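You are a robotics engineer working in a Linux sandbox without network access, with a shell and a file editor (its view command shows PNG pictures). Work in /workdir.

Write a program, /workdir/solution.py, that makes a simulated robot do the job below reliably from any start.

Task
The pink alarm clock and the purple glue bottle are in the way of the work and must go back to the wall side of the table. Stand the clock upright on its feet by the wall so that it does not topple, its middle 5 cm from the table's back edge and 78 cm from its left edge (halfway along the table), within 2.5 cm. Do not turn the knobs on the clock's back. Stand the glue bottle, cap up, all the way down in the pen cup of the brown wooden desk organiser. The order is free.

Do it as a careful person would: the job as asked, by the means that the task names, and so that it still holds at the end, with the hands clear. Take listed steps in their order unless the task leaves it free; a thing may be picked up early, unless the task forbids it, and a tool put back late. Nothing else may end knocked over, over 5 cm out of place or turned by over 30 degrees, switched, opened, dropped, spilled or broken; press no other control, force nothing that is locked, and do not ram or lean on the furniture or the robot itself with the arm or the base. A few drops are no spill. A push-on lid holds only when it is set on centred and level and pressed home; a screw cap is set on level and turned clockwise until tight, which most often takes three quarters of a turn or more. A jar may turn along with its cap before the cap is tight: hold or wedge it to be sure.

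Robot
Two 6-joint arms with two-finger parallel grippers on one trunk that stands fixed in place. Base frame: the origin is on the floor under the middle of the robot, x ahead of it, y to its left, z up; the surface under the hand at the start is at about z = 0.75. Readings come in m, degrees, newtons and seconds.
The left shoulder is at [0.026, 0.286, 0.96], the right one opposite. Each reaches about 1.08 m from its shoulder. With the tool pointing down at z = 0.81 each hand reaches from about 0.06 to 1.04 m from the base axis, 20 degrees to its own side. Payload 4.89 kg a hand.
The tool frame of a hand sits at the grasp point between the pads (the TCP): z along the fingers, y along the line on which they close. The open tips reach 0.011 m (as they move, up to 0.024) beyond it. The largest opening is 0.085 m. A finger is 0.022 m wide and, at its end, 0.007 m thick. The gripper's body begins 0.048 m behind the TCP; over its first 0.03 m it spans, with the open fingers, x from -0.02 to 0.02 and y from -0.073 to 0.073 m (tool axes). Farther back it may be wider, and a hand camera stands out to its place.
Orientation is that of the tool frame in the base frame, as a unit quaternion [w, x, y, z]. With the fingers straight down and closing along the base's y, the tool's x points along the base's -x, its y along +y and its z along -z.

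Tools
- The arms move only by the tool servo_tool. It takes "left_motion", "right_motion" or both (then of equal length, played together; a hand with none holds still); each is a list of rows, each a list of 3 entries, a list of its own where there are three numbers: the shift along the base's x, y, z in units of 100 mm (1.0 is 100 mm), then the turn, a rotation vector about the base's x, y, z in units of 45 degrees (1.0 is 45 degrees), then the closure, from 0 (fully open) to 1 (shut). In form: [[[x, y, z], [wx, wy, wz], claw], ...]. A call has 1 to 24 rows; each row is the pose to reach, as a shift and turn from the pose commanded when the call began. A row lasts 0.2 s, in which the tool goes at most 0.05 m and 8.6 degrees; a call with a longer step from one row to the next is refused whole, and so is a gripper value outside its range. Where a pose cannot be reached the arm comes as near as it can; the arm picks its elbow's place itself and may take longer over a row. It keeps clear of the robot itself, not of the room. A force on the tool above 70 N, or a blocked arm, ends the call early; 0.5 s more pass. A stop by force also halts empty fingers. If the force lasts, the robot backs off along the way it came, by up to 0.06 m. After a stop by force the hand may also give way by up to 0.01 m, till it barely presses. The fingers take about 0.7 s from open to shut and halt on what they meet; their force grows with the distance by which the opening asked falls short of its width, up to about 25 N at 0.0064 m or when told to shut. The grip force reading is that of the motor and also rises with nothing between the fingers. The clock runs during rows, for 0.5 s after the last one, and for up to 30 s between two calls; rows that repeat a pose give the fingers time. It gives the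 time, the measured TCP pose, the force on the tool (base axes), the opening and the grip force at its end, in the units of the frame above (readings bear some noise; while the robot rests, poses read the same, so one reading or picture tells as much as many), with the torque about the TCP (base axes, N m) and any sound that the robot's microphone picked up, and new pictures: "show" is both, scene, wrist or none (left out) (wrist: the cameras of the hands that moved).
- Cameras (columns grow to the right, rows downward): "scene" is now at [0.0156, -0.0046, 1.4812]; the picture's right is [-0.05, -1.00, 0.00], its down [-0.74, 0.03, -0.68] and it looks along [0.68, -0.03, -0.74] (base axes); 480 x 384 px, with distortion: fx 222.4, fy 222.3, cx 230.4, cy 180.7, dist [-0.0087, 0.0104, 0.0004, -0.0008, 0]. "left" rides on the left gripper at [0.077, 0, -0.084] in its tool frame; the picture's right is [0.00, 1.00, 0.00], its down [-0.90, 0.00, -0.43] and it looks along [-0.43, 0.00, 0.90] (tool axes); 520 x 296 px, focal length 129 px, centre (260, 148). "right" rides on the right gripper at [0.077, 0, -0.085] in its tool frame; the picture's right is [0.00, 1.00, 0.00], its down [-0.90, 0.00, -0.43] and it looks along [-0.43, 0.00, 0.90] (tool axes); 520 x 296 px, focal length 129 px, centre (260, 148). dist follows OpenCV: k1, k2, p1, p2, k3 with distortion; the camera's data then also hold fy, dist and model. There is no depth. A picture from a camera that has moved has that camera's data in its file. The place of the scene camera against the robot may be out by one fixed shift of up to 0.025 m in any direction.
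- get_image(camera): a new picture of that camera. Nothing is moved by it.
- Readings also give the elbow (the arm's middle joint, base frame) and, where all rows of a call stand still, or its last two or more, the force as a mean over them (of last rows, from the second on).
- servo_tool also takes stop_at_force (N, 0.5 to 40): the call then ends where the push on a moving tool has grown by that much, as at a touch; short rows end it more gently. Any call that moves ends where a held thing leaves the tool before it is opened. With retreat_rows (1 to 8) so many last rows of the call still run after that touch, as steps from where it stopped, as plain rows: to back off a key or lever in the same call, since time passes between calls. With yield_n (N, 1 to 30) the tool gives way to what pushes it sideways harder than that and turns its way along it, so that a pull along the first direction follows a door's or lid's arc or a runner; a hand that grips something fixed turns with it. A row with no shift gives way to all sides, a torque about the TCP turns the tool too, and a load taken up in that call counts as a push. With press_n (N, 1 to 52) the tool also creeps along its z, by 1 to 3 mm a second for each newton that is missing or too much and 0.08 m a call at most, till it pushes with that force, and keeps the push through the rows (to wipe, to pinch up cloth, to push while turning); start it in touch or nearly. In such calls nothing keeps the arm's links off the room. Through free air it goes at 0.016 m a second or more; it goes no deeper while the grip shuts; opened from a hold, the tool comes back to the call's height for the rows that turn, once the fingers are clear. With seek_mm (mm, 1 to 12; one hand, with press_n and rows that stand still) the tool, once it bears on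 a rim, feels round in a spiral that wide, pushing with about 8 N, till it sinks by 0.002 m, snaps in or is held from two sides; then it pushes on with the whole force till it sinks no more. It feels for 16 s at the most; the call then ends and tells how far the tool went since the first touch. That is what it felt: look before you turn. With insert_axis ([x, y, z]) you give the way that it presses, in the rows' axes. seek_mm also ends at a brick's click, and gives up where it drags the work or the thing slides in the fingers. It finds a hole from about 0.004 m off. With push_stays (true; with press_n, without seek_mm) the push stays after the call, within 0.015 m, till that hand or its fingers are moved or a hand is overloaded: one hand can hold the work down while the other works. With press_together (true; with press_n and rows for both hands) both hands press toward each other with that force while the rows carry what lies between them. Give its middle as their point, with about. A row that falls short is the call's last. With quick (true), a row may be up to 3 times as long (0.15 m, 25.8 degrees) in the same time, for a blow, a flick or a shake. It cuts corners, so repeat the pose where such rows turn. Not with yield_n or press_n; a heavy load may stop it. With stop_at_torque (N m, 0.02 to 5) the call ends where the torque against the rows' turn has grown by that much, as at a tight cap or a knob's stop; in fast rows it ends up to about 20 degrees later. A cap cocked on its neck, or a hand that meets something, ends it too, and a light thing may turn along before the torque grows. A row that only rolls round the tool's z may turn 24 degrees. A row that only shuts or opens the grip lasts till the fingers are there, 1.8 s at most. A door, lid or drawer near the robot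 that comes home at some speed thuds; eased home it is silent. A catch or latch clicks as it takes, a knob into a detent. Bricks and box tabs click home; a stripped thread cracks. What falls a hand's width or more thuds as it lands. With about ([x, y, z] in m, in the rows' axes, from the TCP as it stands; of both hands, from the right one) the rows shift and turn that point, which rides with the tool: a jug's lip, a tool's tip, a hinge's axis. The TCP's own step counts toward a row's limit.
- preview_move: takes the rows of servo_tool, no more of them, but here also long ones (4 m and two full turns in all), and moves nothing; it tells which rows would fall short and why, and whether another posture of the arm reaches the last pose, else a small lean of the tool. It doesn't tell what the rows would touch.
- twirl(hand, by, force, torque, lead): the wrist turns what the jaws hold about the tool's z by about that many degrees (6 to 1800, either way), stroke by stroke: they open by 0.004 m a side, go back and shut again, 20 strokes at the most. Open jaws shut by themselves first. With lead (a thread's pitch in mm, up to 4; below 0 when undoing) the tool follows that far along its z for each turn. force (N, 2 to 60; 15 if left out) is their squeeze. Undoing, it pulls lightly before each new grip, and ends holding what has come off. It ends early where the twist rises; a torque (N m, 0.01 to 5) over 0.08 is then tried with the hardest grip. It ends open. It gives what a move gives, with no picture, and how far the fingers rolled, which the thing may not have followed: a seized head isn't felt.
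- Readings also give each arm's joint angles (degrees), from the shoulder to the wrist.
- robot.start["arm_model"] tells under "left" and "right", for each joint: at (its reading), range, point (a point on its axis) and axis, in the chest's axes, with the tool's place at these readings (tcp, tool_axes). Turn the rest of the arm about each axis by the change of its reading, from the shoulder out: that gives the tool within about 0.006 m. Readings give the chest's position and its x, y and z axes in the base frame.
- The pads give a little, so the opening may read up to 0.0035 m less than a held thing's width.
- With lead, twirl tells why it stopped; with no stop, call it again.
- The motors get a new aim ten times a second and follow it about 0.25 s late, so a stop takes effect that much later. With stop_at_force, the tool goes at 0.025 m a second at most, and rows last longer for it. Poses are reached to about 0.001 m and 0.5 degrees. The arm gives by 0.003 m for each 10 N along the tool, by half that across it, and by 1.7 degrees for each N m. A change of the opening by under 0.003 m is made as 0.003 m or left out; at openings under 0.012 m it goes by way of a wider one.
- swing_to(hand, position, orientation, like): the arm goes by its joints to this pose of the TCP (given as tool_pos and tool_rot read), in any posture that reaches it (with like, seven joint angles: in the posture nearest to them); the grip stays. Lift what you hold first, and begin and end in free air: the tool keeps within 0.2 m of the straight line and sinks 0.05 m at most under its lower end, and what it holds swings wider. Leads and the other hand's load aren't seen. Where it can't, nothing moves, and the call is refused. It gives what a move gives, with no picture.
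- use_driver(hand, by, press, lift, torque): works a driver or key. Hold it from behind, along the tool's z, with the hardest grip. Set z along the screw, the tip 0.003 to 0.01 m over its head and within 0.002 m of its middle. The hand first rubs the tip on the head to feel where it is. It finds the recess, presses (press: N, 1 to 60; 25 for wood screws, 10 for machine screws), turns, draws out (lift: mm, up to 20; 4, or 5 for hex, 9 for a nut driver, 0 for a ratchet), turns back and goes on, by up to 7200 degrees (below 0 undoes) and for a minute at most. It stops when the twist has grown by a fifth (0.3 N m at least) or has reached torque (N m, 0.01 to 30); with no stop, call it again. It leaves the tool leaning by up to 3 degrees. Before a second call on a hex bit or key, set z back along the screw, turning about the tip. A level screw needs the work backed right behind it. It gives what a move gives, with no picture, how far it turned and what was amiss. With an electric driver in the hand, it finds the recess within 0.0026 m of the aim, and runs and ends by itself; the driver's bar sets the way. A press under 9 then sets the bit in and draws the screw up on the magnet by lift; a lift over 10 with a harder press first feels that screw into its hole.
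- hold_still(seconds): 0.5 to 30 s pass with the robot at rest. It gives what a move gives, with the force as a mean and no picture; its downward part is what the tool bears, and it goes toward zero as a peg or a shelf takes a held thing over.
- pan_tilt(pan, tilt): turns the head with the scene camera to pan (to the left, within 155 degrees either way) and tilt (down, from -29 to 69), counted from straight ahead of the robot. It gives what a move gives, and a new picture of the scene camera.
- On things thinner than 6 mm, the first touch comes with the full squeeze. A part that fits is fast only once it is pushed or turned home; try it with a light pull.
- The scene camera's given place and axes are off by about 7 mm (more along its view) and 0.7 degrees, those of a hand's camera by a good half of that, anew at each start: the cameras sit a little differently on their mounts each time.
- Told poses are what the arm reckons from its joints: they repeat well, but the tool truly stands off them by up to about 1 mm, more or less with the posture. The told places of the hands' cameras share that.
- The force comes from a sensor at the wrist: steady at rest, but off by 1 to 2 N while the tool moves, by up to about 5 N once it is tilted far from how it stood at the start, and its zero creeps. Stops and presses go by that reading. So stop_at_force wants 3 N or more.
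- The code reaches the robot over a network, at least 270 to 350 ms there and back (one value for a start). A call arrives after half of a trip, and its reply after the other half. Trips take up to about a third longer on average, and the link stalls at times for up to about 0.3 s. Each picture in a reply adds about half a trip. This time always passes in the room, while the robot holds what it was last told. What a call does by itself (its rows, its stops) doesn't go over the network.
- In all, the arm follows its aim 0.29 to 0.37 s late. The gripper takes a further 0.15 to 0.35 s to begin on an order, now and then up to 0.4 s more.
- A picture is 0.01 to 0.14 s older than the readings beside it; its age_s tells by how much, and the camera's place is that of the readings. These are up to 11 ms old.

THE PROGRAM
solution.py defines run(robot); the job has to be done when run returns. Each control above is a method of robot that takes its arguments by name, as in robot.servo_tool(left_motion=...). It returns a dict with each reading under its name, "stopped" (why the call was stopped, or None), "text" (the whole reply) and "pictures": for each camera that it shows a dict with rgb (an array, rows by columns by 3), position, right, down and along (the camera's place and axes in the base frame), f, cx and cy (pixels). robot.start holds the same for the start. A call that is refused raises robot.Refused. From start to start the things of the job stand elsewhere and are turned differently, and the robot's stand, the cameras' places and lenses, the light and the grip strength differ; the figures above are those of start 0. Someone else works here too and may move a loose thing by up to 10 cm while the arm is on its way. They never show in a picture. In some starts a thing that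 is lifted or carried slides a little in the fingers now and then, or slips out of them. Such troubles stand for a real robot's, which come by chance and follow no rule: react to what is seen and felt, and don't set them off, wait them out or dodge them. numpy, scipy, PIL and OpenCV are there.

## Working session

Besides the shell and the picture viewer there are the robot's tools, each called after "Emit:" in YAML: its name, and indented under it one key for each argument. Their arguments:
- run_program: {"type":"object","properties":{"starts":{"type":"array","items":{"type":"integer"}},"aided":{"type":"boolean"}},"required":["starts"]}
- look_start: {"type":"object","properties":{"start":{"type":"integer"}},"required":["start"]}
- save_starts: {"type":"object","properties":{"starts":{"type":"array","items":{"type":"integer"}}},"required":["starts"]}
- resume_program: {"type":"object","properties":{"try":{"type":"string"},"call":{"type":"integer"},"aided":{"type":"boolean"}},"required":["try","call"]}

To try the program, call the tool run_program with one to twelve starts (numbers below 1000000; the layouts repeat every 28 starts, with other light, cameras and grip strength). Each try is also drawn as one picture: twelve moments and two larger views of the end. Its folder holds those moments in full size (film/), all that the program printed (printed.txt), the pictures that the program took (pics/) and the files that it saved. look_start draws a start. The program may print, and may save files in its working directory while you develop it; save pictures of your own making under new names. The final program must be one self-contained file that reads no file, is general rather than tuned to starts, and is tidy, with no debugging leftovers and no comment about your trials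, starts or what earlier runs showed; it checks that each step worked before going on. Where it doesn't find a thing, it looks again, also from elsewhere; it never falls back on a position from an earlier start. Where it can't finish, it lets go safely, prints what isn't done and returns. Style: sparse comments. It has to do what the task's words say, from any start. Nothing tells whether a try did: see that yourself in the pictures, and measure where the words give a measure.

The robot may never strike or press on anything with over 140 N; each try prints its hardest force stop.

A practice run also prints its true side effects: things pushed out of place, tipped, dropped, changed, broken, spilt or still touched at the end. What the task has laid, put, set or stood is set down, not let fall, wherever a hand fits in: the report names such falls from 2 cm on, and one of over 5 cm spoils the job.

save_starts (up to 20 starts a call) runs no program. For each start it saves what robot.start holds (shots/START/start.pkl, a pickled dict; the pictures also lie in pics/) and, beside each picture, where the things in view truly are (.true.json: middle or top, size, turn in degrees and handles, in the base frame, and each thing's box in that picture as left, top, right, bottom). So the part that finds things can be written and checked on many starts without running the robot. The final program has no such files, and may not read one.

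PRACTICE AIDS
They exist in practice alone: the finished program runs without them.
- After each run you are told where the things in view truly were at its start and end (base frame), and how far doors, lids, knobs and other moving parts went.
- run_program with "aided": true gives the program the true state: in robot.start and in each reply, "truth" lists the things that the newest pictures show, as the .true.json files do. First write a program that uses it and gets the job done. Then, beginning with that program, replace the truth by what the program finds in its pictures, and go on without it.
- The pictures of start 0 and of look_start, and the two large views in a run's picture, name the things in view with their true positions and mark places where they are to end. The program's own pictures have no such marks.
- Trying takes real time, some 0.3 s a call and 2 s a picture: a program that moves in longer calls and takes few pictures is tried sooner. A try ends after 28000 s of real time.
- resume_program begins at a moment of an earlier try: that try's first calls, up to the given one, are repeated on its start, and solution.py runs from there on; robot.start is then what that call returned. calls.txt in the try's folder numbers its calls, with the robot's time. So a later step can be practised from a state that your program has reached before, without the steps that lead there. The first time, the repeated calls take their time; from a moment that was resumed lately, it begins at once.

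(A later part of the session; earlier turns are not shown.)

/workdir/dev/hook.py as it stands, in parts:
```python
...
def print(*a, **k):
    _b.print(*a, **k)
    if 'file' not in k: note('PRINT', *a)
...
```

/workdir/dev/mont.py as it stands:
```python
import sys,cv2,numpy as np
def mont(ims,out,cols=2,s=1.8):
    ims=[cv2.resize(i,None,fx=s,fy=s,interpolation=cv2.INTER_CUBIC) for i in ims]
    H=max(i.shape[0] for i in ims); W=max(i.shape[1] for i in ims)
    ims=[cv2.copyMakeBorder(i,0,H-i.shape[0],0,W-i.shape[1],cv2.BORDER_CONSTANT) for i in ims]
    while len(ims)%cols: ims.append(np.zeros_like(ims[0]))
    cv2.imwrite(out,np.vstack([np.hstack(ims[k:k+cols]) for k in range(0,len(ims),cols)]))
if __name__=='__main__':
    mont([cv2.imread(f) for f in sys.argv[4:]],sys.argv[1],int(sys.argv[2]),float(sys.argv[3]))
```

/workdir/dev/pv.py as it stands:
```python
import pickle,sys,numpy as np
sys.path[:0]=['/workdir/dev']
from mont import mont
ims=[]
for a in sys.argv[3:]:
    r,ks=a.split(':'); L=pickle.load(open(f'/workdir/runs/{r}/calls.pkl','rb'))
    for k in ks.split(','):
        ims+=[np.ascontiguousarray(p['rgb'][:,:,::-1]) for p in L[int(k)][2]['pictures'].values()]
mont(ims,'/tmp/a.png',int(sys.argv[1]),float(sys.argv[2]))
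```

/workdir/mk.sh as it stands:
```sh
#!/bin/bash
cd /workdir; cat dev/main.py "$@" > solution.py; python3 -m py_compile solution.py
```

Emit:
run_program:
  starts: [1,28,29,31,32,33,35,36,38,40,43,44]

```text
start 1: the program ran to its end; ended at 148 s after 85 calls; force stops 0; side effects: none; picture: runs/035_start1/film.png
truly, at the start (base frame, m): alarm clock middle [0.51, -0.091, 0.821], turned -90.0 degrees; work table middle [0.649, 0.12, 0.375], turned -90.0 degrees; glue bottle middle [0.354, 0.021, 0.818], turned 148.0 degrees; organiser pen cup top [1.016, -0.134, 0.754], turned -90.0 degrees; pass tray middle [0.553, -0.197, 0.763], turned -90.0 degrees; glue bottle cap middle [0.354, 0.021, 0.88], turned 148.0 degrees; checker power switch middle [0.638, -0.297, 0.791], turned to -12.0 degrees (shut -12.0, open 12.0); checker test key middle [0.638, -0.335, 0.794], slid to -0.0 (shut 0.0, open 0.003); flexible wire lead middle [0.591, 0.137, 0.754], turned 80.0 degrees; banded lead hank middle [0.661, 0.042, 0.769], turned -90.0 degrees; clip checker middle [0.665, -0.335, 0.778], turned -90.0 degrees; flexible wire lead middle [0.625, 0.01, 0.783], turned 122.0 degrees; rework tray middle [0.553, -0.377, 0.763], turned -90.0 degrees; flexible wire lead middle [0.651, 0.01, 0.775], turned 135.0 degrees; flexible wire lead middle [0.741, -0.318, 0.754], turned 179.0 degrees; flexible wire lead middle [0.754, -0.324, 0.754], turned 177.0 degrees
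truly, at the end (base frame, m): alarm clock middle [1.005, 0.124, 0.821], turned -90.0 degrees; work table middle [0.649, 0.12, 0.375], turned -90.0 degrees; glue bottle middle [1.016, -0.128, 0.822], turned 165.0 degrees; organiser pen cup top [1.016, -0.134, 0.754], turned -90.0 degrees
truly, parts that move: checker power switch turns from -12 (shut) to 12 (open) degrees: -12 at the start, -12 to -12 on the way, -12 at the end; checker test key slides from 0 (shut) to 3 (open) mm: -0 at the start, -0 to -0 on the way, -0 at the end; organiser upper drawer slides from 0 (shut) to 42 (open) mm: 0 at the start, 0 to 0 on the way, 0 at the end; organiser lower drawer slides from 0 (shut) to 42 (open) mm: 0 at the start, 0 to 0 on the way, 0 at the end

start 28: the program ran to its end; ended at 207 s after 114 calls; force stops 0; side effects: the machine was left at fault (alarm h alarm clock); picture: runs/035_start28/film.png
truly, at the start (base frame, m): alarm clock middle [0.51, -0.241, 0.821], turned -90.0 degrees; work table middle [0.649, -0.03, 0.375], turned -90.0 degrees; glue bottle middle [0.293, 0.082, 0.818], turned -15.0 degrees; organiser pen cup top [1.016, -0.284, 0.754], turned -90.0 degrees; checker power switch middle [0.638, -0.447, 0.791], turned to -12.0 degrees (shut -12.0, open 12.0); checker test key middle [0.638, -0.485, 0.794], slid to -0.0 (shut 0.0, open 0.003); clip checker middle [0.665, -0.485, 0.778], turned -90.0 degrees; clock time knob middle [0.533, -0.257, 0.813], turned to -0.0 degrees (shut 0.0, open 360.0); alarm switch middle [0.533, -0.236, 0.831], slid to 0.0 (shut 0.0, open 0.009); pass tray middle [0.553, -0.347, 0.763], turned -90.0 degrees; flexible wire lead middle [0.728, -0.462, 0.754], turned -178.0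 degrees; flexible wire lead middle [0.741, -0.468, 0.754], turned 179.0 degrees; clock alarm knob middle [0.533, -0.225, 0.813], turned to -0.0 degrees (shut 0.0, open 360.0); flexible wire lead middle [0.754, -0.474, 0.754], turned 177.0 degrees; flexible wire lead middle [0.781, -0.462, 0.754], turned 173.0 degrees; flexible wire lead middle [0.767, -0.48, 0.754], turned 175.0 degrees
truly, at the end (base frame, m): alarm clock middle [1.008, -0.024, 0.821], turned -92.0 degrees; work table middle [0.649, -0.03, 0.375], turned -90.0 degrees; glue bottle middle [1.015, -0.281, 0.822], turned 17.0 degrees; organiser pen cup top [1.016, -0.284, 0.754], turned -90.0 degrees
truly, parts that move: checker power switch turns from -12 (shut) to 12 (open) degrees: -12 at the start, -12 to -12 on the way, -12 at the end; checker test key slides from 0 (shut) to 3 (open) mm: -0 at the start, -0 to -0 on the way, -0 at the end; clock time knob turns from 0 (shut) to 360 (open) degrees: -0 at the start, -0 to -0 on the way, -0 at the end; alarm switch slides from 0 (shut) to 9 (open) mm: 0 at the start, 0 to 0 on the way, 0 at the end; clock alarm knob turns from 0 (shut) to 360 (open) degrees: -0 at the start, -0 to -0 on the way, -0 at the end; organiser upper drawer slides from 0 (shut) to 42 (open) mm: 0 at the start, 0 to 0 on the way, 0 at the end; organiser lower drawer slides from 0 (shut) to 42 (open) mm: 0 at the start, 0 to 0 on the way, 0 at the end
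standing the alarm clock by the wall: it slipped out of the fingers
standing the alarm clock by the wall: it slipped out of the fingers

start 29: the program ran to its end; ended at 140 s after 85 calls; force stops 0; side effects: none; picture: runs/035_start29/film.png
truly, at the start (base frame, m): alarm clock middle [0.51, -0.091, 0.821], turned -90.0 degrees; work table middle [0.649, 0.12, 0.375], turned -90.0 degrees; glue bottle middle [0.354, 0.021, 0.818], turned 148.0 degrees; organiser pen cup top [1.016, -0.134, 0.754], turned -90.0 degrees; flexible wire lead middle [0.591, 0.136, 0.754], turned 80.0 degrees; banded lead hank middle [0.661, 0.042, 0.769], turned -90.0 degrees; flexible wire lead middle [0.625, 0.009, 0.783], turned 122.0 degrees; flexible wire lead middle [0.651, 0.01, 0.775], turned 135.0 degrees; checker test key middle [0.638, -0.335, 0.794], slid to -0.0 (shut 0.0, open 0.003); checker power switch middle [0.638, -0.297, 0.791], turned to -12.0 degrees (shut -12.0, open 12.0); glue bottle cap middle [0.354, 0.021, 0.88], turned 148.0 degrees; clip checker middle [0.665, -0.335, 0.778], turned -90.0 degrees; clock alarm knob middle [0.533, -0.075, 0.813], turned to -0.0 degrees (shut 0.0, open 360.0); flexible wire lead middle [0.826, 0.086, 0.788], turned 141.0 degrees; rework tray middle [0.553, -0.377, 0.763], turned -90.0 degrees; pass tray middle [0.553, -0.197, 0.763], turned -90.0 degrees
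truly, at the end (base frame, m): alarm clock middle [1.007, 0.123, 0.821], turned -82.0 degrees; work table middle [0.649, 0.12, 0.375], turned -90.0 degrees; glue bottle middle [1.016, -0.128, 0.822], turned 164.0 degrees; organiser pen cup top [1.016, -0.134, 0.754], turned -90.0 degrees
truly, parts that move: checker test key slides from 0 (shut) to 3 (open) mm: -0 at the start, -0 to -0 on the way, -0 at the end; checker power switch turns from -12 (shut) to 12 (open) degrees: -12 at the start, -12 to -12 on the way, -12 at the end; clock alarm knob turns from 0 (shut) to 360 (open) degrees: -0 at the start, -0 to -0 on the way, -0 at the end; organiser upper drawer slides from 0 (shut) to 42 (open) mm: 0 at the start, 0 to 0 on the way, 0 at the end; organiser lower drawer slides from 0 (shut) to 42 (open) mm: 0 at the start, 0 to 0 on the way, 0 at the end

start 31: the program ran to its end; ended at 139 s after 75 calls; force stops 0; side effects: none; picture: runs/035_start31/film.png
truly, at the start (base frame, m): alarm clock middle [0.46, -0.141, 0.821], turned -90.0 degrees; work table middle [0.599, 0.07, 0.375], turned -90.0 degrees; glue bottle middle [0.423, 0.136, 0.818], turned 127.0 degrees; organiser pen cup top [0.966, -0.184, 0.754], turned -90.0 degrees; checker power switch middle [0.588, -0.347, 0.791], turned to -12.0 degrees (shut -12.0, open 12.0); checker test key middle [0.588, -0.385, 0.794], slid to -0.0 (shut 0.0, open 0.003); alarm switch middle [0.483, -0.136, 0.831], slid to 0.0 (shut 0.0, open 0.009); clock time knob middle [0.483, -0.157, 0.813], turned to -0.0 degrees (shut 0.0, open 360.0); clip checker middle [0.615, -0.385, 0.778], turned -90.0 degrees; pass tray middle [0.503, -0.247, 0.763], turned -90.0 degrees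; clock alarm knob middle [0.483, -0.125, 0.813], turned to -0.0 degrees (shut 0.0, open 360.0); rework tray middle [0.503, -0.427, 0.763], turned -90.0 degrees; stiff wire lead middle [0.74, 0.332, 0.769], turned -173.0 degrees; flexible wire lead middle [0.678, -0.362, 0.754], turned -178.0 degrees; stiff wire lead middle [0.741, 0.346, 0.765], turned 159.0 degrees; flexible wire lead middle [0.691, -0.368, 0.754], turned 179.0 degrees
truly, at the end (base frame, m): alarm clock middle [0.955, 0.074, 0.821], turned -89.0 degrees; work table middle [0.599, 0.07, 0.375], turned -90.0 degrees; glue bottle middle [0.967, -0.178, 0.822], turned 140.0 degrees; organiser pen cup top [0.966, -0.184, 0.754], turned -90.0 degrees
truly, parts that move: checker power switch turns from -12 (shut) to 12 (open) degrees: -12 at the start, -12 to -12 on the way, -12 at the end; checker test key slides from 0 (shut) to 3 (open) mm: -0 at the start, -0 to -0 on the way, -0 at the end; alarm switch slides from 0 (shut) to 9 (open) mm: 0 at the start, 0 to 0 on the way, 0 at the end; clock time knob turns from 0 (shut) to 360 (open) degrees: -0 at the start, -0 to -0 on the way, -0 at the end; clock alarm knob turns from 0 (shut) to 360 (open) degrees: -0 at the start, -0 to -0 on the way, -0 at the end; organiser upper drawer slides from 0 (shut) to 42 (open) mm: 0 at the start, 0 to 0 on the way, 0 at the end; organiser lower drawer slides from 0 (shut) to 42 (open) mm: 0 at the start, 0 to 0 on the way, 0 at the end

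start 32: the program ran to its end; ended at 142 s after 75 calls; force stops 0; side effects: none; picture: runs/035_start32/film.png
truly, at the start (base frame, m): alarm clock middle [0.46, -0.091, 0.821], turned -90.0 degrees; work table middle [0.599, 0.12, 0.375], turned -90.0 degrees; glue bottle middle [0.392, 0.139, 0.818], turned -168.0 degrees; organiser pen cup top [0.966, -0.134, 0.754], turned -90.0 degrees; retainer clip middle [0.594, 0.203, 0.767], turned -91.0 degrees; glue bottle cap middle [0.392, 0.139, 0.88], turned -168.0 degrees; flexible wire lead middle [0.541, 0.136, 0.754], turned 80.0 degrees; smoky storage box middle [0.835, -0.415, 0.825], turned -90.0 degrees; checker test key middle [0.588, -0.335, 0.794], slid to -0.0 (shut 0.0, open 0.003); clip checker middle [0.615, -0.335, 0.778], turned -90.0 degrees; checker power switch middle [0.588, -0.297, 0.791], turned to -12.0 degrees (shut -12.0, open 12.0); flexible wire lead middle [0.717, -0.33, 0.754], turned 175.0 degrees; flexible wire lead middle [0.704, -0.324, 0.754], turned 177.0 degrees; flexible wire lead middle [0.691, -0.318, 0.754], turned 179.0 degrees; flexible wire lead middle [0.73, -0.312, 0.754], turned 173.0 degrees; flexible wire lead middle [0.678, -0.312, 0.754], turned -178.0 degrees
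truly, at the end (base frame, m): alarm clock middle [0.955, 0.123, 0.821], turned -89.0 degrees; work table middle [0.599, 0.12, 0.375], turned -90.0 degrees; glue bottle middle [0.966, -0.13, 0.822], turned -162.0 degrees; organiser pen cup top [0.966, -0.134, 0.754], turned -90.0 degrees
truly, parts that move: checker test key slides from 0 (shut) to 3 (open) mm: -0 at the start, -0 to -0 on the way, -0 at the end; checker power switch turns from -12 (shut) to 12 (open) degrees: -12 at the start, -12 to -12 on the way, -12 at the end; organiser upper drawer slides from 0 (shut) to 42 (open) mm: 0 at the start, 0 to 0 on the way, 0 at the end; organiser lower drawer slides from 0 (shut) to 42 (open) mm: 0 at the start, 0 to 0 on the way, 0 at the end

start 33: the program ran to its end; ended at 143 s after 75 calls; force stops 0; side effects: none; picture: runs/035_start33/film.png
truly, at the start (base frame, m): alarm clock middle [0.46, -0.091, 0.821], turned -90.0 degrees; work table middle [0.599, 0.12, 0.375], turned -90.0 degrees; glue bottle middle [0.27, -0.063, 0.818], turned 150.0 degrees; organiser pen cup top [0.966, -0.134, 0.754], turned -90.0 degrees; checker test key middle [0.588, -0.335, 0.794], slid to -0.0 (shut 0.0, open 0.003); checker power switch middle [0.588, -0.297, 0.791], turned to -12.0 degrees (shut -12.0, open 12.0); clip checker middle [0.615, -0.335, 0.778], turned -90.0 degrees; flexible wire lead middle [0.678, -0.312, 0.754], turned -178.0 degrees; flexible wire lead middle [0.691, -0.318, 0.754], turned 179.0 degrees; flexible wire lead middle [0.704, -0.324, 0.754], turned 177.0 degrees; flexible wire lead middle [0.717, -0.33, 0.754], turned 175.0 degrees; flexible wire lead middle [0.73, -0.312, 0.754], turned 173.0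 degrees; flexible wire lead middle [0.541, 0.136, 0.754], turned 80.0 degrees; banded lead hank middle [0.611, 0.042, 0.769], turned -90.0 degrees; flexible wire lead middle [0.776, 0.086, 0.788], turned 141.0 degrees; flexible wire lead middle [0.575, 0.01, 0.783], turned 122.0 degrees
truly, at the end (base frame, m): alarm clock middle [0.955, 0.124, 0.821], turned -89.0 degrees; work table middle [0.599, 0.12, 0.375], turned -90.0 degrees; glue bottle middle [0.968, -0.129, 0.822], turned -161.0 degrees; organiser pen cup top [0.966, -0.134, 0.754], turned -90.0 degrees
truly, parts that move: checker test key slides from 0 (shut) to 3 (open) mm: -0 at the start, -0 to -0 on the way, -0 at the end; checker power switch turns from -12 (shut) to 12 (open) degrees: -12 at the start, -12 to -12 on the way, -12 at the end; organiser upper drawer slides from 0 (shut) to 42 (open) mm: 0 at the start, 0 to 0 on the way, 0 at the end; organiser lower drawer slides from 0 (shut) to 42 (open) mm: 0 at the start, 0 to 0 on the way, 0 at the end

start 35: the program ran to its end; ended at 139 s after 74 calls; force stops 0; side effects: none; picture: runs/035_start35/film.png
truly, at the start (base frame, m): alarm clock middle [0.46, -0.041, 0.821], turned -90.0 degrees; work table middle [0.599, 0.17, 0.375], turned -90.0 degrees; glue bottle middle [0.38, 0.086, 0.818], turned -32.0 degrees; organiser pen cup top [0.966, -0.084, 0.754], turned -90.0 degrees; checker power switch middle [0.588, -0.247, 0.791], turned to -12.0 degrees (shut -12.0, open 12.0); pass tray middle [0.503, -0.147, 0.763], turned -90.0 degrees; checker test key middle [0.588, -0.285, 0.794], slid to -0.0 (shut 0.0, open 0.003); clip checker middle [0.615, -0.285, 0.778], turned -90.0 degrees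; flexible wire lead middle [0.575, 0.06, 0.783], turned 122.0 degrees; glue bottle cap middle [0.38, 0.086, 0.88], turned -32.0 degrees; flexible wire lead middle [0.601, 0.06, 0.775], turned 135.0 degrees; flexible wire lead middle [0.678, -0.262, 0.754], turned -178.0 degrees; rework tray middle [0.503, -0.327, 0.763], turned -90.0 degrees; flexible wire lead middle [0.691, -0.268, 0.754], turned 179.0 degrees; flexible wire lead middle [0.541, 0.186, 0.754], turned 80.0 degrees; flexible wire lead middle [0.704, -0.274, 0.754], turned 177.0 degrees
truly, at the end (base frame, m): alarm clock middle [0.952, 0.174, 0.821], turned -94.0 degrees; work table middle [0.599, 0.17, 0.375], turned -90.0 degrees; glue bottle middle [0.968, -0.077, 0.822], turned -96.0 degrees; organiser pen cup top [0.966, -0.084, 0.754], turned -90.0 degrees
truly, parts that move: checker power switch turns from -12 (shut) to 12 (open) degrees: -12 at the start, -12 to -12 on the way, -12 at the end; checker test key slides from 0 (shut) to 3 (open) mm: -0 at the start, -0 to -0 on the way, -0 at the end; organiser upper drawer slides from 0 (shut) to 42 (open) mm: 0 at the start, 0 to 0 on the way, 0 at the end; organiser lower drawer slides from 0 (shut) to 42 (open) mm: 0 at the start, 0 to 0 on the way, 0 at the end

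start 36: the program ran to its end; ended at 143 s after 74 calls; force stops 0; side effects: none; picture: runs/035_start36/film.png
truly, at the start (base frame, m): alarm clock middle [0.46, -0.291, 0.821], turned -90.0 degrees; work table middle [0.599, -0.08, 0.375], turned -90.0 degrees; glue bottle middle [0.314, 0.107, 0.818], turned -147.0 degrees; organiser pen cup top [0.966, -0.334, 0.754], turned -90.0 degrees; checker power switch middle [0.588, -0.497, 0.791], turned to -12.0 degrees (shut -12.0, open 12.0); alarm switch middle [0.483, -0.286, 0.831], slid to 0.0 (shut 0.0, open 0.009); clock time knob middle [0.483, -0.307, 0.813], turned to -0.0 degrees (shut 0.0, open 360.0); checker test key middle [0.588, -0.535, 0.794], slid to -0.0 (shut 0.0, open 0.003); clock alarm knob middle [0.483, -0.275, 0.813], turned to -0.0 degrees (shut 0.0, open 360.0); pass tray middle [0.503, -0.397, 0.763], turned -90.0 degrees; clip checker middle [0.615, -0.535, 0.778], turned -90.0 degrees; flexible wire lead middle [0.678, -0.512, 0.754], turned -178.0 degrees; flexible wire lead middle [0.691, -0.518, 0.754], turned 179.0 degrees; flexible wire lead middle [0.704, -0.524, 0.754], turned 177.0 degrees; flexible wire lead middle [0.575, -0.19, 0.783], turned 122.0 degrees; flexible wire lead middle [0.601, -0.19, 0.775], turned 135.0 degrees
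truly, at the end (base frame, m): alarm clock middle [0.958, -0.071, 0.821], turned -89.0 degrees; work table middle [0.599, -0.08, 0.375], turned -90.0 degrees; glue bottle middle [0.967, -0.33, 0.822], turned -113.0 degrees; organiser pen cup top [0.966, -0.334, 0.754], turned -90.0 degrees
truly, parts that move: checker power switch turns from -12 (shut) to 12 (open) degrees: -12 at the start, -12 to -12 on the way, -12 at the end; alarm switch slides from 0 (shut) to 9 (open) mm: 0 at the start, 0 to 0 on the way, 0 at the end; clock time knob turns from 0 (shut) to 360 (open) degrees: -0 at the start, -0 to -0 on the way, -0 at the end; checker test key slides from 0 (shut) to 3 (open) mm: -0 at the start, -0 to -0 on the way, -0 at the end; clock alarm knob turns from 0 (shut) to 360 (open) degrees: -0 at the start, -0 to -0 on the way, -0 at the end; organiser upper drawer slides from 0 (shut) to 42 (open) mm: 0 at the start, 0 to 0 on the way, 0 at the end; organiser lower drawer slides from 0 (shut) to 42 (open) mm: 0 at the start, 0 to 0 on the way, 0 at the end

start 38: the program ran to its end; ended at 140 s after 75 calls; force stops 0; side effects: none; picture: runs/035_start38/film.png
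truly, at the start (base frame, m): alarm clock middle [0.46, -0.091, 0.821], turned -90.0 degrees; work table middle [0.599, 0.12, 0.375], turned -90.0 degrees; glue bottle middle [0.378, 0.122, 0.818], turned -44.0 degrees; organiser pen cup top [0.966, -0.134, 0.754], turned -90.0 degrees; clock time knob middle [0.483, -0.107, 0.813], turned to -0.0 degrees (shut 0.0, open 360.0); clock alarm knob middle [0.483, -0.075, 0.813], turned to -0.0 degrees (shut 0.0, open 360.0); checker power switch middle [0.588, -0.297, 0.791], turned to -12.0 degrees (shut -12.0, open 12.0); pass tray middle [0.503, -0.197, 0.763], turned -90.0 degrees; checker test key middle [0.588, -0.335, 0.794], slid to -0.0 (shut 0.0, open 0.003); clip checker middle [0.615, -0.335, 0.778], turned -90.0 degrees; flexible wire lead middle [0.575, 0.01, 0.783], turned 122.0 degrees; stiff wire lead middle [0.74, 0.382, 0.769], turned -173.0 degrees; stiff wire lead middle [0.741, 0.396, 0.765], turned 159.0 degrees; flexible wire lead middle [0.601, 0.01, 0.775], turned 135.0 degrees; rework tray middle [0.503, -0.377, 0.763], turned -90.0 degrees; stiff wire lead middle [0.715, 0.421, 0.766], turned -35.0 degrees
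truly, at the end (base frame, m): alarm clock middle [0.954, 0.123, 0.821], turned -91.0 degrees; work table middle [0.599, 0.12, 0.375], turned -90.0 degrees; glue bottle middle [0.967, -0.13, 0.822], turned -43.0 degrees; organiser pen cup top [0.966, -0.134, 0.754], turned -90.0 degrees
truly, parts that move: clock time knob turns from 0 (shut) to 360 (open) degrees: -0 at the start, -0 to -0 on the way, -0 at the end; clock alarm knob turns from 0 (shut) to 360 (open) degrees: -0 at the start, -0 to -0 on the way, -0 at the end; checker power switch turns from -12 (shut) to 12 (open) degrees: -12 at the start, -12 to -12 on the way, -12 at the end; checker test key slides from 0 (shut) to 3 (open) mm: -0 at the start, -0 to -0 on the way, -0 at the end; organiser upper drawer slides from 0 (shut) to 42 (open) mm: 0 at the start, 0 to 0 on the way, 0 at the end; organiser lower drawer slides from 0 (shut) to 42 (open) mm: 0 at the start, 0 to 0 on the way, 0 at the end

start 40: the program ran to its end; ended at 144 s after 75 calls; force stops 0; side effects: none; picture: runs/035_start40/film.png
truly, at the start (base frame, m): alarm clock middle [0.46, -0.091, 0.821], turned -90.0 degrees; work table middle [0.599, 0.12, 0.375], turned -90.0 degrees; glue bottle middle [0.421, 0.188, 0.818], turned -179.0 degrees; organiser pen cup top [0.966, -0.134, 0.754], turned -90.0 degrees; checker power switch middle [0.588, -0.297, 0.791], turned to -12.0 degrees (shut -12.0, open 12.0); glue bottle cap middle [0.421, 0.188, 0.88], turned -179.0 degrees; checker test key middle [0.588, -0.335, 0.794], slid to -0.0 (shut 0.0, open 0.003); clip checker middle [0.615, -0.335, 0.778], turned -90.0 degrees; pass tray middle [0.503, -0.197, 0.763], turned -90.0 degrees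; rework tray middle [0.503, -0.377, 0.763], turned -90.0 degrees; clock alarm knob middle [0.483, -0.075, 0.813], turned to -0.0 degrees (shut 0.0, open 360.0); flexible wire lead middle [0.678, -0.312, 0.754], turned -178.0 degrees; flexible wire lead middle [0.691, -0.318, 0.754], turned 179.0 degrees; flexible wire lead middle [0.704, -0.324, 0.754], turned 177.0 degrees; flexible wire lead middle [0.717, -0.33, 0.754], turned 175.0 degrees; flexible wire lead middle [0.541, 0.136, 0.754], turned 80.0 degrees
truly, at the end (base frame, m): alarm clock middle [0.953, 0.124, 0.821], turned -90.0 degrees; work table middle [0.599, 0.12, 0.375], turned -90.0 degrees; glue bottle middle [0.966, -0.129, 0.822], turned 123.0 degrees; organiser pen cup top [0.966, -0.134, 0.754], turned -90.0 degrees
truly, parts that move: checker power switch turns from -12 (shut) to 12 (open) degrees: -12 at the start, -12 to -12 on the way, -12 at the end; checker test key slides from 0 (shut) to 3 (open) mm: -0 at the start, -0 to -0 on the way, -0 at the end; clock alarm knob turns from 0 (shut) to 360 (open) degrees: -0 at the start, -0 to -0 on the way, -0 at the end; organiser upper drawer slides from 0 (shut) to 42 (open) mm: 0 at the start, 0 to 0 on the way, 0 at the end; organiser lower drawer slides from 0 (shut) to 42 (open) mm: 0 at the start, 0 to 0 on the way, 0 at the end

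start 43: the program ran to its end; ended at 148 s after 78 calls; force stops 0; side effects: none; picture: runs/035_start43/film.png
truly, at the start (base frame, m): alarm clock middle [0.46, -0.091, 0.821], turned -90.0 degrees; work table middle [0.599, 0.12, 0.375], turned -90.0 degrees; glue bottle middle [0.326, 0.153, 0.818], turned 151.0 degrees; organiser pen cup top [0.966, -0.134, 0.754], turned -90.0 degrees; checker power switch middle [0.588, -0.297, 0.791], turned to -12.0 degrees (shut -12.0, open 12.0); checker test key middle [0.588, -0.335, 0.794], slid to -0.0 (shut 0.0, open 0.003); clip checker middle [0.615, -0.335, 0.778], turned -90.0 degrees; flexible wire lead middle [0.678, -0.312, 0.754], turned -178.0 degrees; flexible wire lead middle [0.691, -0.318, 0.754], turned 179.0 degrees; pass tray middle [0.503, -0.197, 0.763], turned -90.0 degrees; clock time knob middle [0.483, -0.107, 0.813], turned to -0.0 degrees (shut 0.0, open 360.0); alarm switch middle [0.482, -0.086, 0.831], slid to 0.0 (shut 0.0, open 0.009); flexible wire lead middle [0.704, -0.324, 0.754], turned 177.0 degrees; rework tray middle [0.503, -0.377, 0.763], turned -90.0 degrees; flexible wire lead middle [0.717, -0.33, 0.754], turned 175.0 degrees; glue bottle cap middle [0.326, 0.153, 0.88], turned 151.0 degrees
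truly, at the end (base frame, m): alarm clock middle [0.954, 0.125, 0.821], turned -89.0 degrees; work table middle [0.599, 0.12, 0.375], turned -90.0 degrees; glue bottle middle [0.967, -0.129, 0.822], turned -159.0 degrees; organiser pen cup top [0.966, -0.134, 0.754], turned -90.0 degrees
truly, parts that move: checker power switch turns from -12 (shut) to 12 (open) degrees: -12 at the start, -12 to -12 on the way, -12 at the end; checker test key slides from 0 (shut) to 3 (open) mm: -0 at the start, -0 to -0 on the way, -0 at the end; clock time knob turns from 0 (shut) to 360 (open) degrees: -0 at the start, -0 to -0 on the way, -0 at the end; alarm switch slides from 0 (shut) to 9 (open) mm: 0 at the start, 0 to 0 on the way, 0 at the end; organiser upper drawer slides from 0 (shut) to 42 (open) mm: 0 at the start, 0 to 0 on the way, 0 at the end; organiser lower drawer slides from 0 (shut) to 42 (open) mm: 0 at the start, 0 to 0 on the way, -0 at the end

start 44: the program ran to its end; ended at 144 s after 75 calls; force stops 0; side effects: none; picture: runs/035_start44/film.png
truly, at the start (base frame, m): alarm clock middle [0.46, -0.141, 0.821], turned -90.0 degrees; work table middle [0.599, 0.07, 0.375], turned -90.0 degrees; glue bottle middle [0.371, 0.238, 0.818], turned 19.0 degrees; organiser pen cup top [0.966, -0.184, 0.754], turned -90.0 degrees; stiff wire lead middle [0.74, 0.332, 0.769], turned -173.0 degrees; stiff wire lead middle [0.741, 0.346, 0.765], turned 159.0 degrees; alarm switch middle [0.482, -0.136, 0.831], slid to 0.0 (shut 0.0, open 0.009); stiff wire lead middle [0.715, 0.371, 0.766], turned -35.0 degrees; stiff wire lead middle [0.727, 0.386, 0.772], turned -168.0 degrees; stiff wire lead middle [0.783, 0.347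, 0.764], turned 5.0 degrees; stiff wire lead middle [0.695, 0.39, 0.77], turned -11.0 degrees; stiff wire lead middle [0.707, 0.399, 0.77], turned -167.0 degrees; clock time knob middle [0.483, -0.157, 0.813], turned to -0.0 degrees (shut 0.0, open 360.0); stiff wire lead middle [0.745, 0.374, 0.761], turned 7.0 degrees; stiff wire lead middle [0.745, 0.385, 0.769], turned 171.0 degrees; stiff wire lead middle [0.714, 0.388, 0.762], turned 31.0 degrees
truly, at the end (base frame, m): alarm clock middle [0.953, 0.074, 0.821], turned -90.0 degrees; work table middle [0.599, 0.07, 0.375], turned -90.0 degrees; glue bottle middle [0.966, -0.178, 0.822], turned -68.0 degrees; organiser pen cup top [0.966, -0.184, 0.754], turned -90.0 degrees
truly, parts that move: alarm switch slides from 0 (shut) to 9 (open) mm: 0 at the start, 0 to 0 on the way, 0 at the end; clock time knob turns from 0 (shut) to 360 (open) degrees: -0 at the start, -0 to -0 on the way, -0 at the end; clock alarm knob turns from 0 (shut) to 360 (open) degrees: -0 at the start, -0 to -0 on the way, -0 at the end; checker power switch turns from -12 (shut) to 12 (open) degrees: -12 at the start, -12 to -12 on the way, -12 at the end; checker test key slides from 0 (shut) to 3 (open) mm: -0 at the start, -0 to -0 on the way, -0 at the end; organiser upper drawer slides from 0 (shut) to 42 (open) mm: 0 at the start, 0 to 0 on the way, 0 at the end; organiser lower drawer slides from 0 (shut) to 42 (open) mm: 0 at the start, 0 to 0 on the way, 0 at the end
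```

```bash
cd /workdir && awk '/clock_goal/{p=1} p{print}' runs/035_start28/notes.txt | cut -c1-200 | grep -v "^[0-9]* get_image"; ls runs/035_start28 runs/035_start28/film
```

```text
   clock_goal [ 0.99392694 -0.03027301  0.811     ]
47 servo left 91.0 [0.6498, 0.2995, 1.2984] [0.1, -0.4, 0.9] 0.0853  
48 pan_tilt {'pan': 0, 'tilt': 47} 
   search the alarm clock [ 0.5075 -0.2367  0.811 ] yaw 3.0 tilt 0.0
50 servo right 96.0 [0.5084, -0.2361, 0.9994] [1.1, -0.1, 0.7] 0.0847  
   search the alarm clock [ 0.509  -0.2411  0.811 ] yaw -3.8 tilt 0.0
52 servo right 99.4 [0.6501, -0.3007, 1.3009] [-0.6, 1.7, 1.6] 0.0847  
53 preview ['left_motion'] left hand would fall short: row 19, 20 (row 19: joint 3 at its end (1 is at the shoulder); short by 0.012 m and 0.0 degrees; no clear postur
54 preview ['left_motion'] left hand would fall short: row 19, 20 (row 19: joint 3 at its end (1 is at the shoulder); short by 0.006 m and 0.0 degrees; no clear postur
   plan right [ 0.512  -0.2413  0.83  ] yaw -3.8 tilt 130.0
56 servo right 103.3 [0.4843, -0.2392, 0.9774] [-1.6, 1.4, 2.3] 0.0847  
   search the alarm clock [ 0.5103 -0.2409  0.8107] yaw 0.4 tilt 0.1
58 servo right 105.8 [0.487, -0.2409, 0.8864] [-1.3, 1.3, 1.7] 0.0847  
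   fit the alarm clock [ 0.5092 -0.2411  0.8121] yaw 0.2 tilt 1.9 q 0.76 moved [-1.1 -0.1  1.3] [-0.1 -1.7 -0.2]
   fit the alarm clock [ 0.5093 -0.2411  0.8121] yaw 0.0 tilt 1.8 q 0.76 moved [ 0.2 -0.  -0. ] [-0.   0.  -0.2]
60 servo right 107.5 [0.4839, -0.2412, 0.8885] [-0.9, 1.7, 1.9] 0.0847  
61 servo right 111.1 [0.5117, -0.241, 0.8313] [-1.1, 2.3, 1.9] 0.0847  
   fit the alarm clock [ 0.5085 -0.241   0.811 ] yaw -0.7 tilt 1.9 q 0.77 moved [-0.7  0.  -1.1] [ 0.1 -0.  -0.9]
63 servo right 113.5 [0.5116, -0.241, 0.8315] [-1.2, 1.8, 4.8] 0.0824  
64 servo right 115.3 [0.5113, -0.2408, 0.9091] [-1.3, 1.8, 1.6] 0.0789 stopped in row 4 (right hand): the held thing left the tool; the comma 
PRINT standing the alarm clock by the wall: it slipped out of the fingers
65 servo right 117.3 [0.5114, -0.2408, 0.909] [-1.3, 1.9, 1.6] 0.0853  
66 servo right 119.4 [0.4561, -0.241, 0.9523] [-0.9, 1.5, 2.2] 0.0853  
67 servo right 120.9 [0.4558, -0.241, 0.9998] [-1.9, 1.4, 1.1] 0.0853  
68 servo right 123.9 [0.651, -0.3, 1.3001] [-1.2, 1.6, 1.5] 0.0853  
69 pan_tilt {'pan': 0, 'tilt': 47} 
   search the alarm clock [ 0.5226 -0.1465  0.8099] yaw 63.2 tilt 87.9
71 servo right 129.0 [0.5219, -0.1464, 1.0002] [0.9, -0.4, -0.3] 0.0853  
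   search the alarm clock [ 0.5404 -0.1567  0.7878] yaw 66.5 tilt 88.3
   plan right [ 0.5409 -0.1538  0.7938] yaw 66.5 tilt 141.3
74 servo right 133.4 [0.5472, -0.1323, 0.9462] [0.9, 0.9, 1.0] 0.0853  
   search the alarm clock [ 0.5461 -0.1559  0.7852] yaw 74.0 tilt 80.1
76 servo right 135.9 [0.5406, -0.1309, 0.8523] [0.7, 1.6, 1.9] 0.0853  
   fit the alarm clock [ 0.547  -0.1555  0.7886] yaw 73.1 tilt 78.9 q 0.91 moved [0.8 0.4 3.4] [ 0.1 -5.4 -0.2]
   fit the alarm clock [ 0.5468 -0.1554  0.7889] yaw 72.7 tilt 79.4 q 0.81 moved [-0.1  0.1  0.3] [-0.7 -1.1 -0.5]
78 servo right 137.7 [0.5381, -0.1295, 0.8545] [-0.1, 1.5, 1.1] 0.0853  
79 servo right 141.2 [0.5448, -0.1536, 0.7946] [0.3, 2.1, 2.3] 0.0853  
   fit the alarm clock [ 0.5486 -0.1591  0.7876] yaw 76.7 tilt 79.5 q 0.66 moved [ 1.7 -3.6 -1. ] [-0.6  0.3  3.4]
81 servo right 144.3 [0.5447, -0.1532, 0.7949] [0.3, 2.3, 2.5] 0.0812  
82 servo right 146.2 [0.5445, -0.1534, 0.8938] [0.3, 1.9, 1.7] 0.042 stopped in row 4 (right hand): the held thing left the tool; the comma ['heard: thud']
PRINT standing the alarm clock by the wall: it slipped out of the fingers
83 servo right 148.6 [0.5445, -0.1534, 0.8937] [0.3, 1.7, 1.6] 0.0499  
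84 servo right 150.8 [0.5318, -0.1074, 0.945] [0.4, 1.7, 1.7] 0.0499  
85 servo right 152.9 [0.5318, -0.1066, 0.9448] [0.9, 1.7, 1.4] 0.0847  
86 servo right 154.3 [0.5325, -0.1069, 0.9996] [0.3, 1.0, 1.6] 0.0847  
87 servo right 158.9 [0.6491, -0.2998, 1.3006] [-2.0, 1.3, 1.6] 0.0847  
88 pan_tilt {'pan': 0, 'tilt': 47} 
   search the alarm clock [ 0.5572 -0.1645  0.7958] yaw 68.3 tilt 87.5
90 servo right 163.8 [0.558, -0.1646, 0.9995] [0.4, -0.1, 0.8] 0.0847  
   search the alarm clock [ 0.5665 -0.1735  0.7868] yaw 72.3 tilt 87.1
   plan right [ 0.5669 -0.1708  0.7929] yaw 72.3 tilt 142.6
93 servo right 168.2 [0.5712, -0.1497, 0.946] [1.3, 1.4, 1.1] 0.0847  
   search the alarm clock [ 0.5685 -0.174   0.7848] yaw 73.8 tilt 86.6
95 servo right 170.8 [0.5717, -0.1508, 0.8538] [0.4, 1.4, 1.4] 0.0847  
   fit the alarm clock [ 0.5688 -0.1739  0.7848] yaw 74.1 tilt 87.0 q 0.92 moved [ 0.3  0.1 -0. ] [-0.8 -1.4  0.2]
   fit the alarm clock [ 0.5686 -0.1739  0.785 ] yaw 73.8 tilt 87.8 q 0.89 moved [-0.2  0.1  0.2] [-1.2 -1.4 -0.4]
97 servo right 172.4 [0.572, -0.15, 0.8537] [0.7, 1.2, 1.0] 0.0847  
98 servo right 176.2 [0.5694, -0.1714, 0.7907] [1.0, 1.1, 1.4] 0.0847  
   fit the alarm clock [ 0.5689 -0.1741  0.7834] yaw 74.7 tilt 85.1 q 0.72 moved [ 0.1 -0.2 -1.4] [ 1.7 -0.8  0.8]
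100 servo right 178.6 [0.5692, -0.1711, 0.7911] [1.0, 1.0, 1.4] 0.0812  
101 servo right 180.6 [0.5689, -0.1716, 0.8935] [1.3, 0.9, -1.0] 0.0812  
102 servo right 186.6 [0.866, -0.0251, 0.8938] [-2.1, 1.4, 0.3] 0.0809  
103 servo right 188.3 [0.9975, -0.0252, 0.8946] [-1.5, 1.9, 0.4] 0.0809  
   see_held the alarm clock [ 1.0062 -0.0249  0.8893] yaw 0.3 tilt 3.8 held [-1.6  0.3 10.1]
105 servo right 190.5 [0.9941, -0.0263, 0.8759] [-1.2, 1.7, 0.5] 0.0809  
   see_held the alarm clock [ 1.0034 -0.0255  0.8687] yaw 0.9 tilt 10.4 held [-0.3  0.4 11.7]
107 servo right 192.6 [0.9921, -0.0264, 0.8614] [-1.4, 2.1, 0.2] 0.0809  
108 servo right 194.8 [0.9936, -0.0265, 0.8314] [-2.6, 2.0, 0.4] 0.0809  
109 servo right 197.2 [0.9926, -0.0265, 0.8192] [-2.6, 2.0, 2.5] 0.0809 stopped in row 8 (right hand): the force on the tool changed by as muc 
   lower gap 0.0027
110 servo right 199.2 [0.9926, -0.0265, 0.8193] [-2.8, 1.8, 2.0] 0.0853  
111 servo right 201.3 [0.9317, -0.0311, 0.8536] [-2.1, 1.9, 2.0] 0.0853  
   fit the alarm clock [ 1.0051 -0.0232  0.8121] yaw -2.3 tilt 0.2 q 0.88 moved [2.2 2.1 1.1] [-0.   0.2 -2.3]
113 servo right 203.6 [0.9325, -0.0311, 1.0001] [-2.5, 1.8, 1.7] 0.0853  
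114 servo right 207.1 [0.6497, -0.3002, 1.2998] [-1.4, 1.3, 1.3] 0.0853  
runs/035_start28:
calls.pkl
calls.txt
film
film.png
notes.txt
pics
printed.txt
solution.py

runs/035_start28/film:
00_0s.png
01_15s.png
02_24s.png
03_37s.png
04_62s.png
05_86s.png
06_99s.png
07_121s.png
08_141s.png
09_160s.png
10_181s.png
11_207s.png
```

View /workdir/runs/035_start28/film.png

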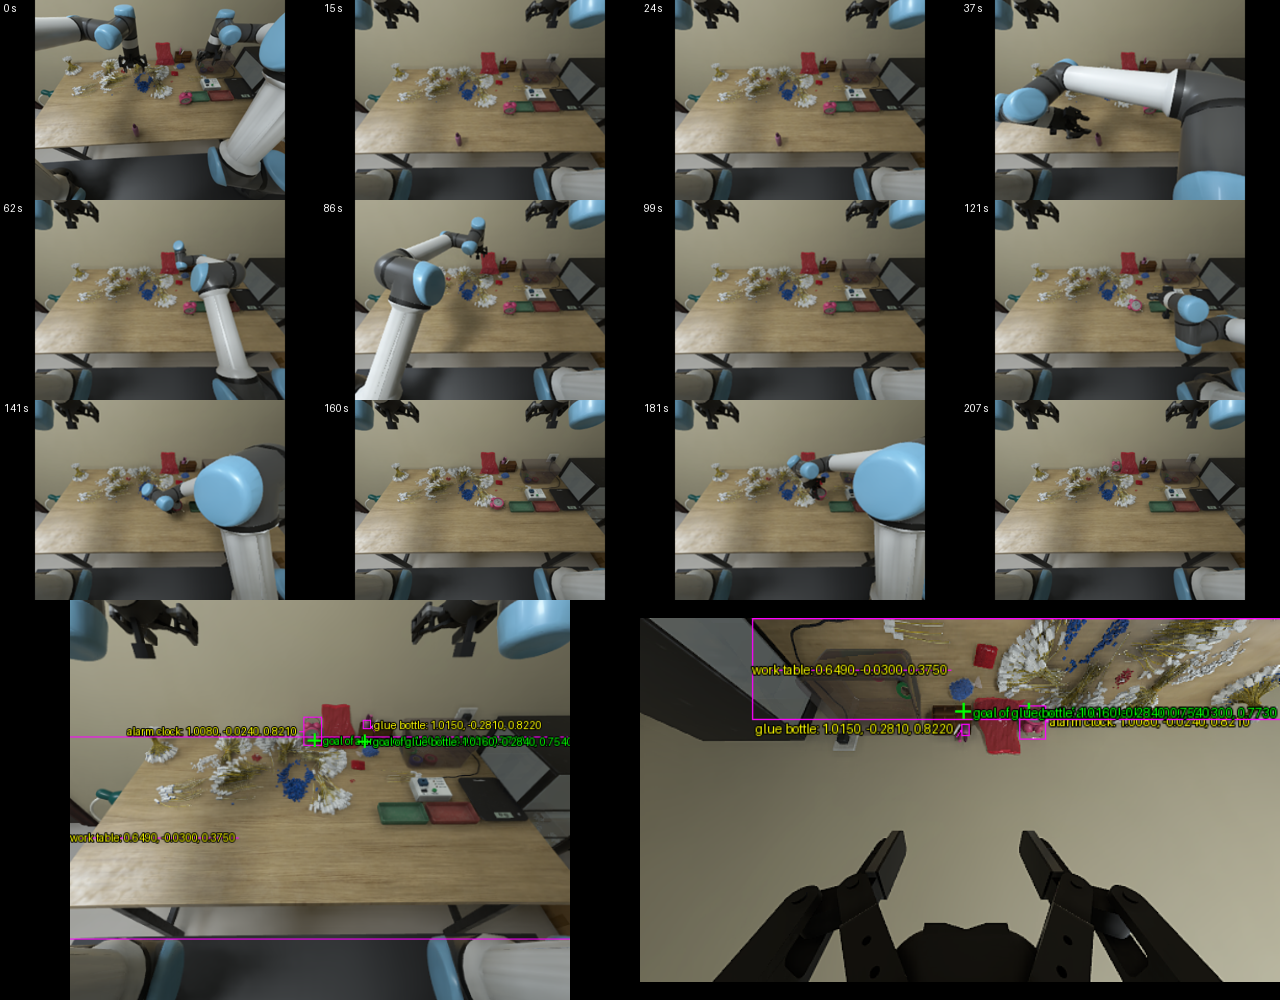

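```bash
cd /workdir && cat > dev/x_null.py <<'E'

def run(robot):
    r = robot.get_image(camera='scene')
    for t in r.get('truth', []):
        if 'clock' in t['name'] or 'alarm' in t['name']: print({k: v for k, v in t.items() if k in ('name', 'centre', 'now', 'tilt')})
E
./mk.sh dev/x_null.py
```

```text
(no output)
```

Emit:
resume_program:
  try: "035_start28"
  call: 69
  aided: true

```text
start 28: the program ran to its end; ended at 126 s after 1 calls; force stops 0; side effects: alarm clock tipped; alarm clock was let fall 4 cm into its place; picture: runs/036_start28/film.png
truly, at the start (base frame, m): alarm clock middle [0.51, -0.241, 0.821], turned -90.0 degrees; work table middle [0.649, -0.03, 0.375], turned -90.0 degrees; glue bottle middle [0.293, 0.082, 0.818], turned -15.0 degrees; organiser pen cup top [1.016, -0.284, 0.754], turned -90.0 degrees; checker power switch middle [0.638, -0.447, 0.791], turned to -12.0 degrees (shut -12.0, open 12.0); checker test key middle [0.638, -0.485, 0.794], slid to -0.0 (shut 0.0, open 0.003); clip checker middle [0.665, -0.485, 0.778], turned -90.0 degrees; clock time knob middle [0.533, -0.257, 0.813], turned to -0.0 degrees (shut 0.0, open 360.0); alarm switch middle [0.533, -0.236, 0.831], slid to 0.0 (shut 0.0, open 0.009); pass tray middle [0.553, -0.347, 0.763], turned -90.0 degrees; flexible wire lead middle [0.728, -0.462, 0.754], turned -178.0 degrees; flexible wire lead middle [0.741, -0.468, 0.754], turned 179.0 degrees; clock alarm knob middle [0.533, -0.225, 0.813], turned to -0.0 degrees (shut 0.0, open 360.0); flexible wire lead middle [0.754, -0.474, 0.754], turned 177.0 degrees; flexible wire lead middle [0.781, -0.462, 0.754], turned 173.0 degrees; flexible wire lead middle [0.767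, -0.48, 0.754], turned 175.0 degrees
truly, at the end (base frame, m): alarm clock middle [0.55, -0.144, 0.786], turned -17.0 degrees; work table middle [0.649, -0.03, 0.375], turned -90.0 degrees; glue bottle middle [1.015, -0.281, 0.822], turned 17.0 degrees; organiser pen cup top [1.016, -0.284, 0.754], turned -90.0 degrees
truly, parts that move: checker power switch turns from -12 (shut) to 12 (open) degrees: -12 at the start, -12 to -12 on the way, -12 at the end; checker test key slides from 0 (shut) to 3 (open) mm: -0 at the start, -0 to -0 on the way, -0 at the end; clock time knob turns from 0 (shut) to 360 (open) degrees: -0 at the start, -0 to -0 on the way, 0 at the end; alarm switch slides from 0 (shut) to 9 (open) mm: 0 at the start, 0 to 0 on the way, -0 at the end; clock alarm knob turns from 0 (shut) to 360 (open) degrees: -0 at the start, -0 to -0 on the way, 0 at the end; organiser upper drawer slides from 0 (shut) to 42 (open) mm: 0 at the start, 0 to 0 on the way, 0 at the end; organiser lower drawer slides from 0 (shut) to 42 (open) mm: 0 at the start, 0 to 0 on the way, 0 at the end
{'name': 'alarm clock', 'centre': [0.55, -0.144, 0.786], 'tilt': 80}
```

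Emit:
resume_program:
  try: "035_start28"
  call: 88
  aided: true

```text
start 28: the program ran to its end; ended at 160 s after 1 calls; force stops 0; side effects: alarm clock tipped; alarm clock was dropped, not set down; alarm clock was let fall 15 cm into its place; picture: runs/037_start28/film.png
truly, at the start (base frame, m): alarm clock middle [0.51, -0.241, 0.821], turned -90.0 degrees; work table middle [0.649, -0.03, 0.375], turned -90.0 degrees; glue bottle middle [0.293, 0.082, 0.818], turned -15.0 degrees; organiser pen cup top [1.016, -0.284, 0.754], turned -90.0 degrees; checker power switch middle [0.638, -0.447, 0.791], turned to -12.0 degrees (shut -12.0, open 12.0); checker test key middle [0.638, -0.485, 0.794], slid to -0.0 (shut 0.0, open 0.003); clip checker middle [0.665, -0.485, 0.778], turned -90.0 degrees; clock time knob middle [0.533, -0.257, 0.813], turned to -0.0 degrees (shut 0.0, open 360.0); alarm switch middle [0.533, -0.236, 0.831], slid to 0.0 (shut 0.0, open 0.009); pass tray middle [0.553, -0.347, 0.763], turned -90.0 degrees; flexible wire lead middle [0.728, -0.462, 0.754], turned -178.0 degrees; flexible wire lead middle [0.741, -0.468, 0.754], turned 179.0 degrees; clock alarm knob middle [0.533, -0.225, 0.813], turned to -0.0 degrees (shut 0.0, open 360.0); flexible wire lead middle [0.754, -0.474, 0.754], turned 177.0 degrees; flexible wire lead middle [0.781, -0.462, 0.754], turned 173.0 degrees; flexible wire lead middle [0.767, -0.48, 0.754], turned 175.0 degrees
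truly, at the end (base frame, m): alarm clock middle [0.516, -0.108, 0.777], turned -28.0 degrees; work table middle [0.649, -0.03, 0.375], turned -90.0 degrees; glue bottle middle [1.015, -0.281, 0.822], turned 17.0 degrees; organiser pen cup top [1.016, -0.284, 0.754], turned -90.0 degrees
truly, parts that move: checker power switch turns from -12 (shut) to 12 (open) degrees: -12 at the start, -12 to -12 on the way, -12 at the end; checker test key slides from 0 (shut) to 3 (open) mm: -0 at the start, -0 to -0 on the way, -0 at the end; clock time knob turns from 0 (shut) to 360 (open) degrees: -0 at the start, -0 to -0 on the way, -0 at the end; alarm switch slides from 0 (shut) to 9 (open) mm: 0 at the start, 0 to 0 on the way, 0 at the end; clock alarm knob turns from 0 (shut) to 360 (open) degrees: -0 at the start, -0 to -0 on the way, -0 at the end
{'name': 'alarm clock', 'centre': [0.516, -0.108, 0.777], 'tilt': 90}
```

Emit:
resume_program:
  try: "035_start28"
  call: 81
  aided: true

```text
start 28: the program ran to its end; ended at 145 s after 1 calls; force stops 0; side effects: alarm clock tipped; alarm clock is still touched; alarm clock was let fall 4 cm into its place; picture: runs/038_start28/film.png
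truly, at the start (base frame, m): alarm clock middle [0.51, -0.241, 0.821], turned -90.0 degrees; work table middle [0.649, -0.03, 0.375], turned -90.0 degrees; glue bottle middle [0.293, 0.082, 0.818], turned -15.0 degrees; organiser pen cup top [1.016, -0.284, 0.754], turned -90.0 degrees; checker power switch middle [0.638, -0.447, 0.791], turned to -12.0 degrees (shut -12.0, open 12.0); checker test key middle [0.638, -0.485, 0.794], slid to -0.0 (shut 0.0, open 0.003); clip checker middle [0.665, -0.485, 0.778], turned -90.0 degrees; clock time knob middle [0.533, -0.257, 0.813], turned to -0.0 degrees (shut 0.0, open 360.0); alarm switch middle [0.533, -0.236, 0.831], slid to 0.0 (shut 0.0, open 0.009); pass tray middle [0.553, -0.347, 0.763], turned -90.0 degrees; flexible wire lead middle [0.728, -0.462, 0.754], turned -178.0 degrees; flexible wire lead middle [0.741, -0.468, 0.754], turned 179.0 degrees; clock alarm knob middle [0.533, -0.225, 0.813], turned to -0.0 degrees (shut 0.0, open 360.0); flexible wire lead middle [0.754, -0.474, 0.754], turned 177.0 degrees; flexible wire lead middle [0.781, -0.462, 0.754], turned 173.0 degrees; flexible wire lead middle [0.767, -0.48, 0.754], turned 175.0 degrees
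truly, at the end (base frame, m): alarm clock middle [0.55, -0.148, 0.785], turned -15.0 degrees; work table middle [0.649, -0.03, 0.375], turned -90.0 degrees; glue bottle middle [1.015, -0.281, 0.822], turned 17.0 degrees; organiser pen cup top [1.016, -0.284, 0.754], turned -90.0 degrees; flexible wire lead middle [0.629, -0.137, 0.782], turned 121.0 degrees; banded lead hank middle [0.666, -0.103, 0.769], turned -92.0 degrees; flexible wire lead middle [0.655, -0.138, 0.775], turned 135.0 degrees; pass tray middle [0.553, -0.347, 0.763], turned -90.0 degrees; flexible wire lead middle [0.823, -0.104, 0.785], turned 158.0 degrees; small bag of terminal locks middle [0.826, -0.225, 0.759]; flexible wire lead middle [0.828, -0.064, 0.787], turned 142.0 degrees; flexible wire lead middle [0.839, -0.097, 0.787], turned 156.0 degrees; flexible wire lead middle [0.835, -0.079, 0.786], turned 148.0 degrees; banded lead hank middle [0.852, -0.073, 0.769], turned -91.0 degrees; checker power switch middle [0.638, -0.447, 0.791], turned to -12.0 degrees (shut -12.0, open 12.0); checker test key middle [0.638, -0.485, 0.794], slid to -0.0 (shut 0.0, open 0.003)
truly, parts that move: checker power switch turns from -12 (shut) to 12 (open) degrees: -12 at the start, -12 to -12 on the way, -12 at the end; checker test key slides from 0 (shut) to 3 (open) mm: -0 at the start, -0 to -0 on the way, -0 at the end; clock time knob turns from 0 (shut) to 360 (open) degrees: -0 at the start, -0 to -0 on the way, -0 at the end; alarm switch slides from 0 (shut) to 9 (open) mm: 0 at the start, 0 to 0 on the way, 0 at the end; clock alarm knob turns from 0 (shut) to 360 (open) degrees: -0 at the start, -0 to -0 on the way, -0 at the end
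{'name': 'alarm clock', 'centre': [0.55, -0.148, 0.785], 'tilt': 81}
```

```bash
cd /workdir && grep -il "alarm h\|at fault" -r runs/*/printed.txt runs/*/*.txt 2>/dev/null | head; python3 dev/pv.py 2 1.5 035_start28:62,75,80,94,99,104,106,112
```

```text
(no output)
```

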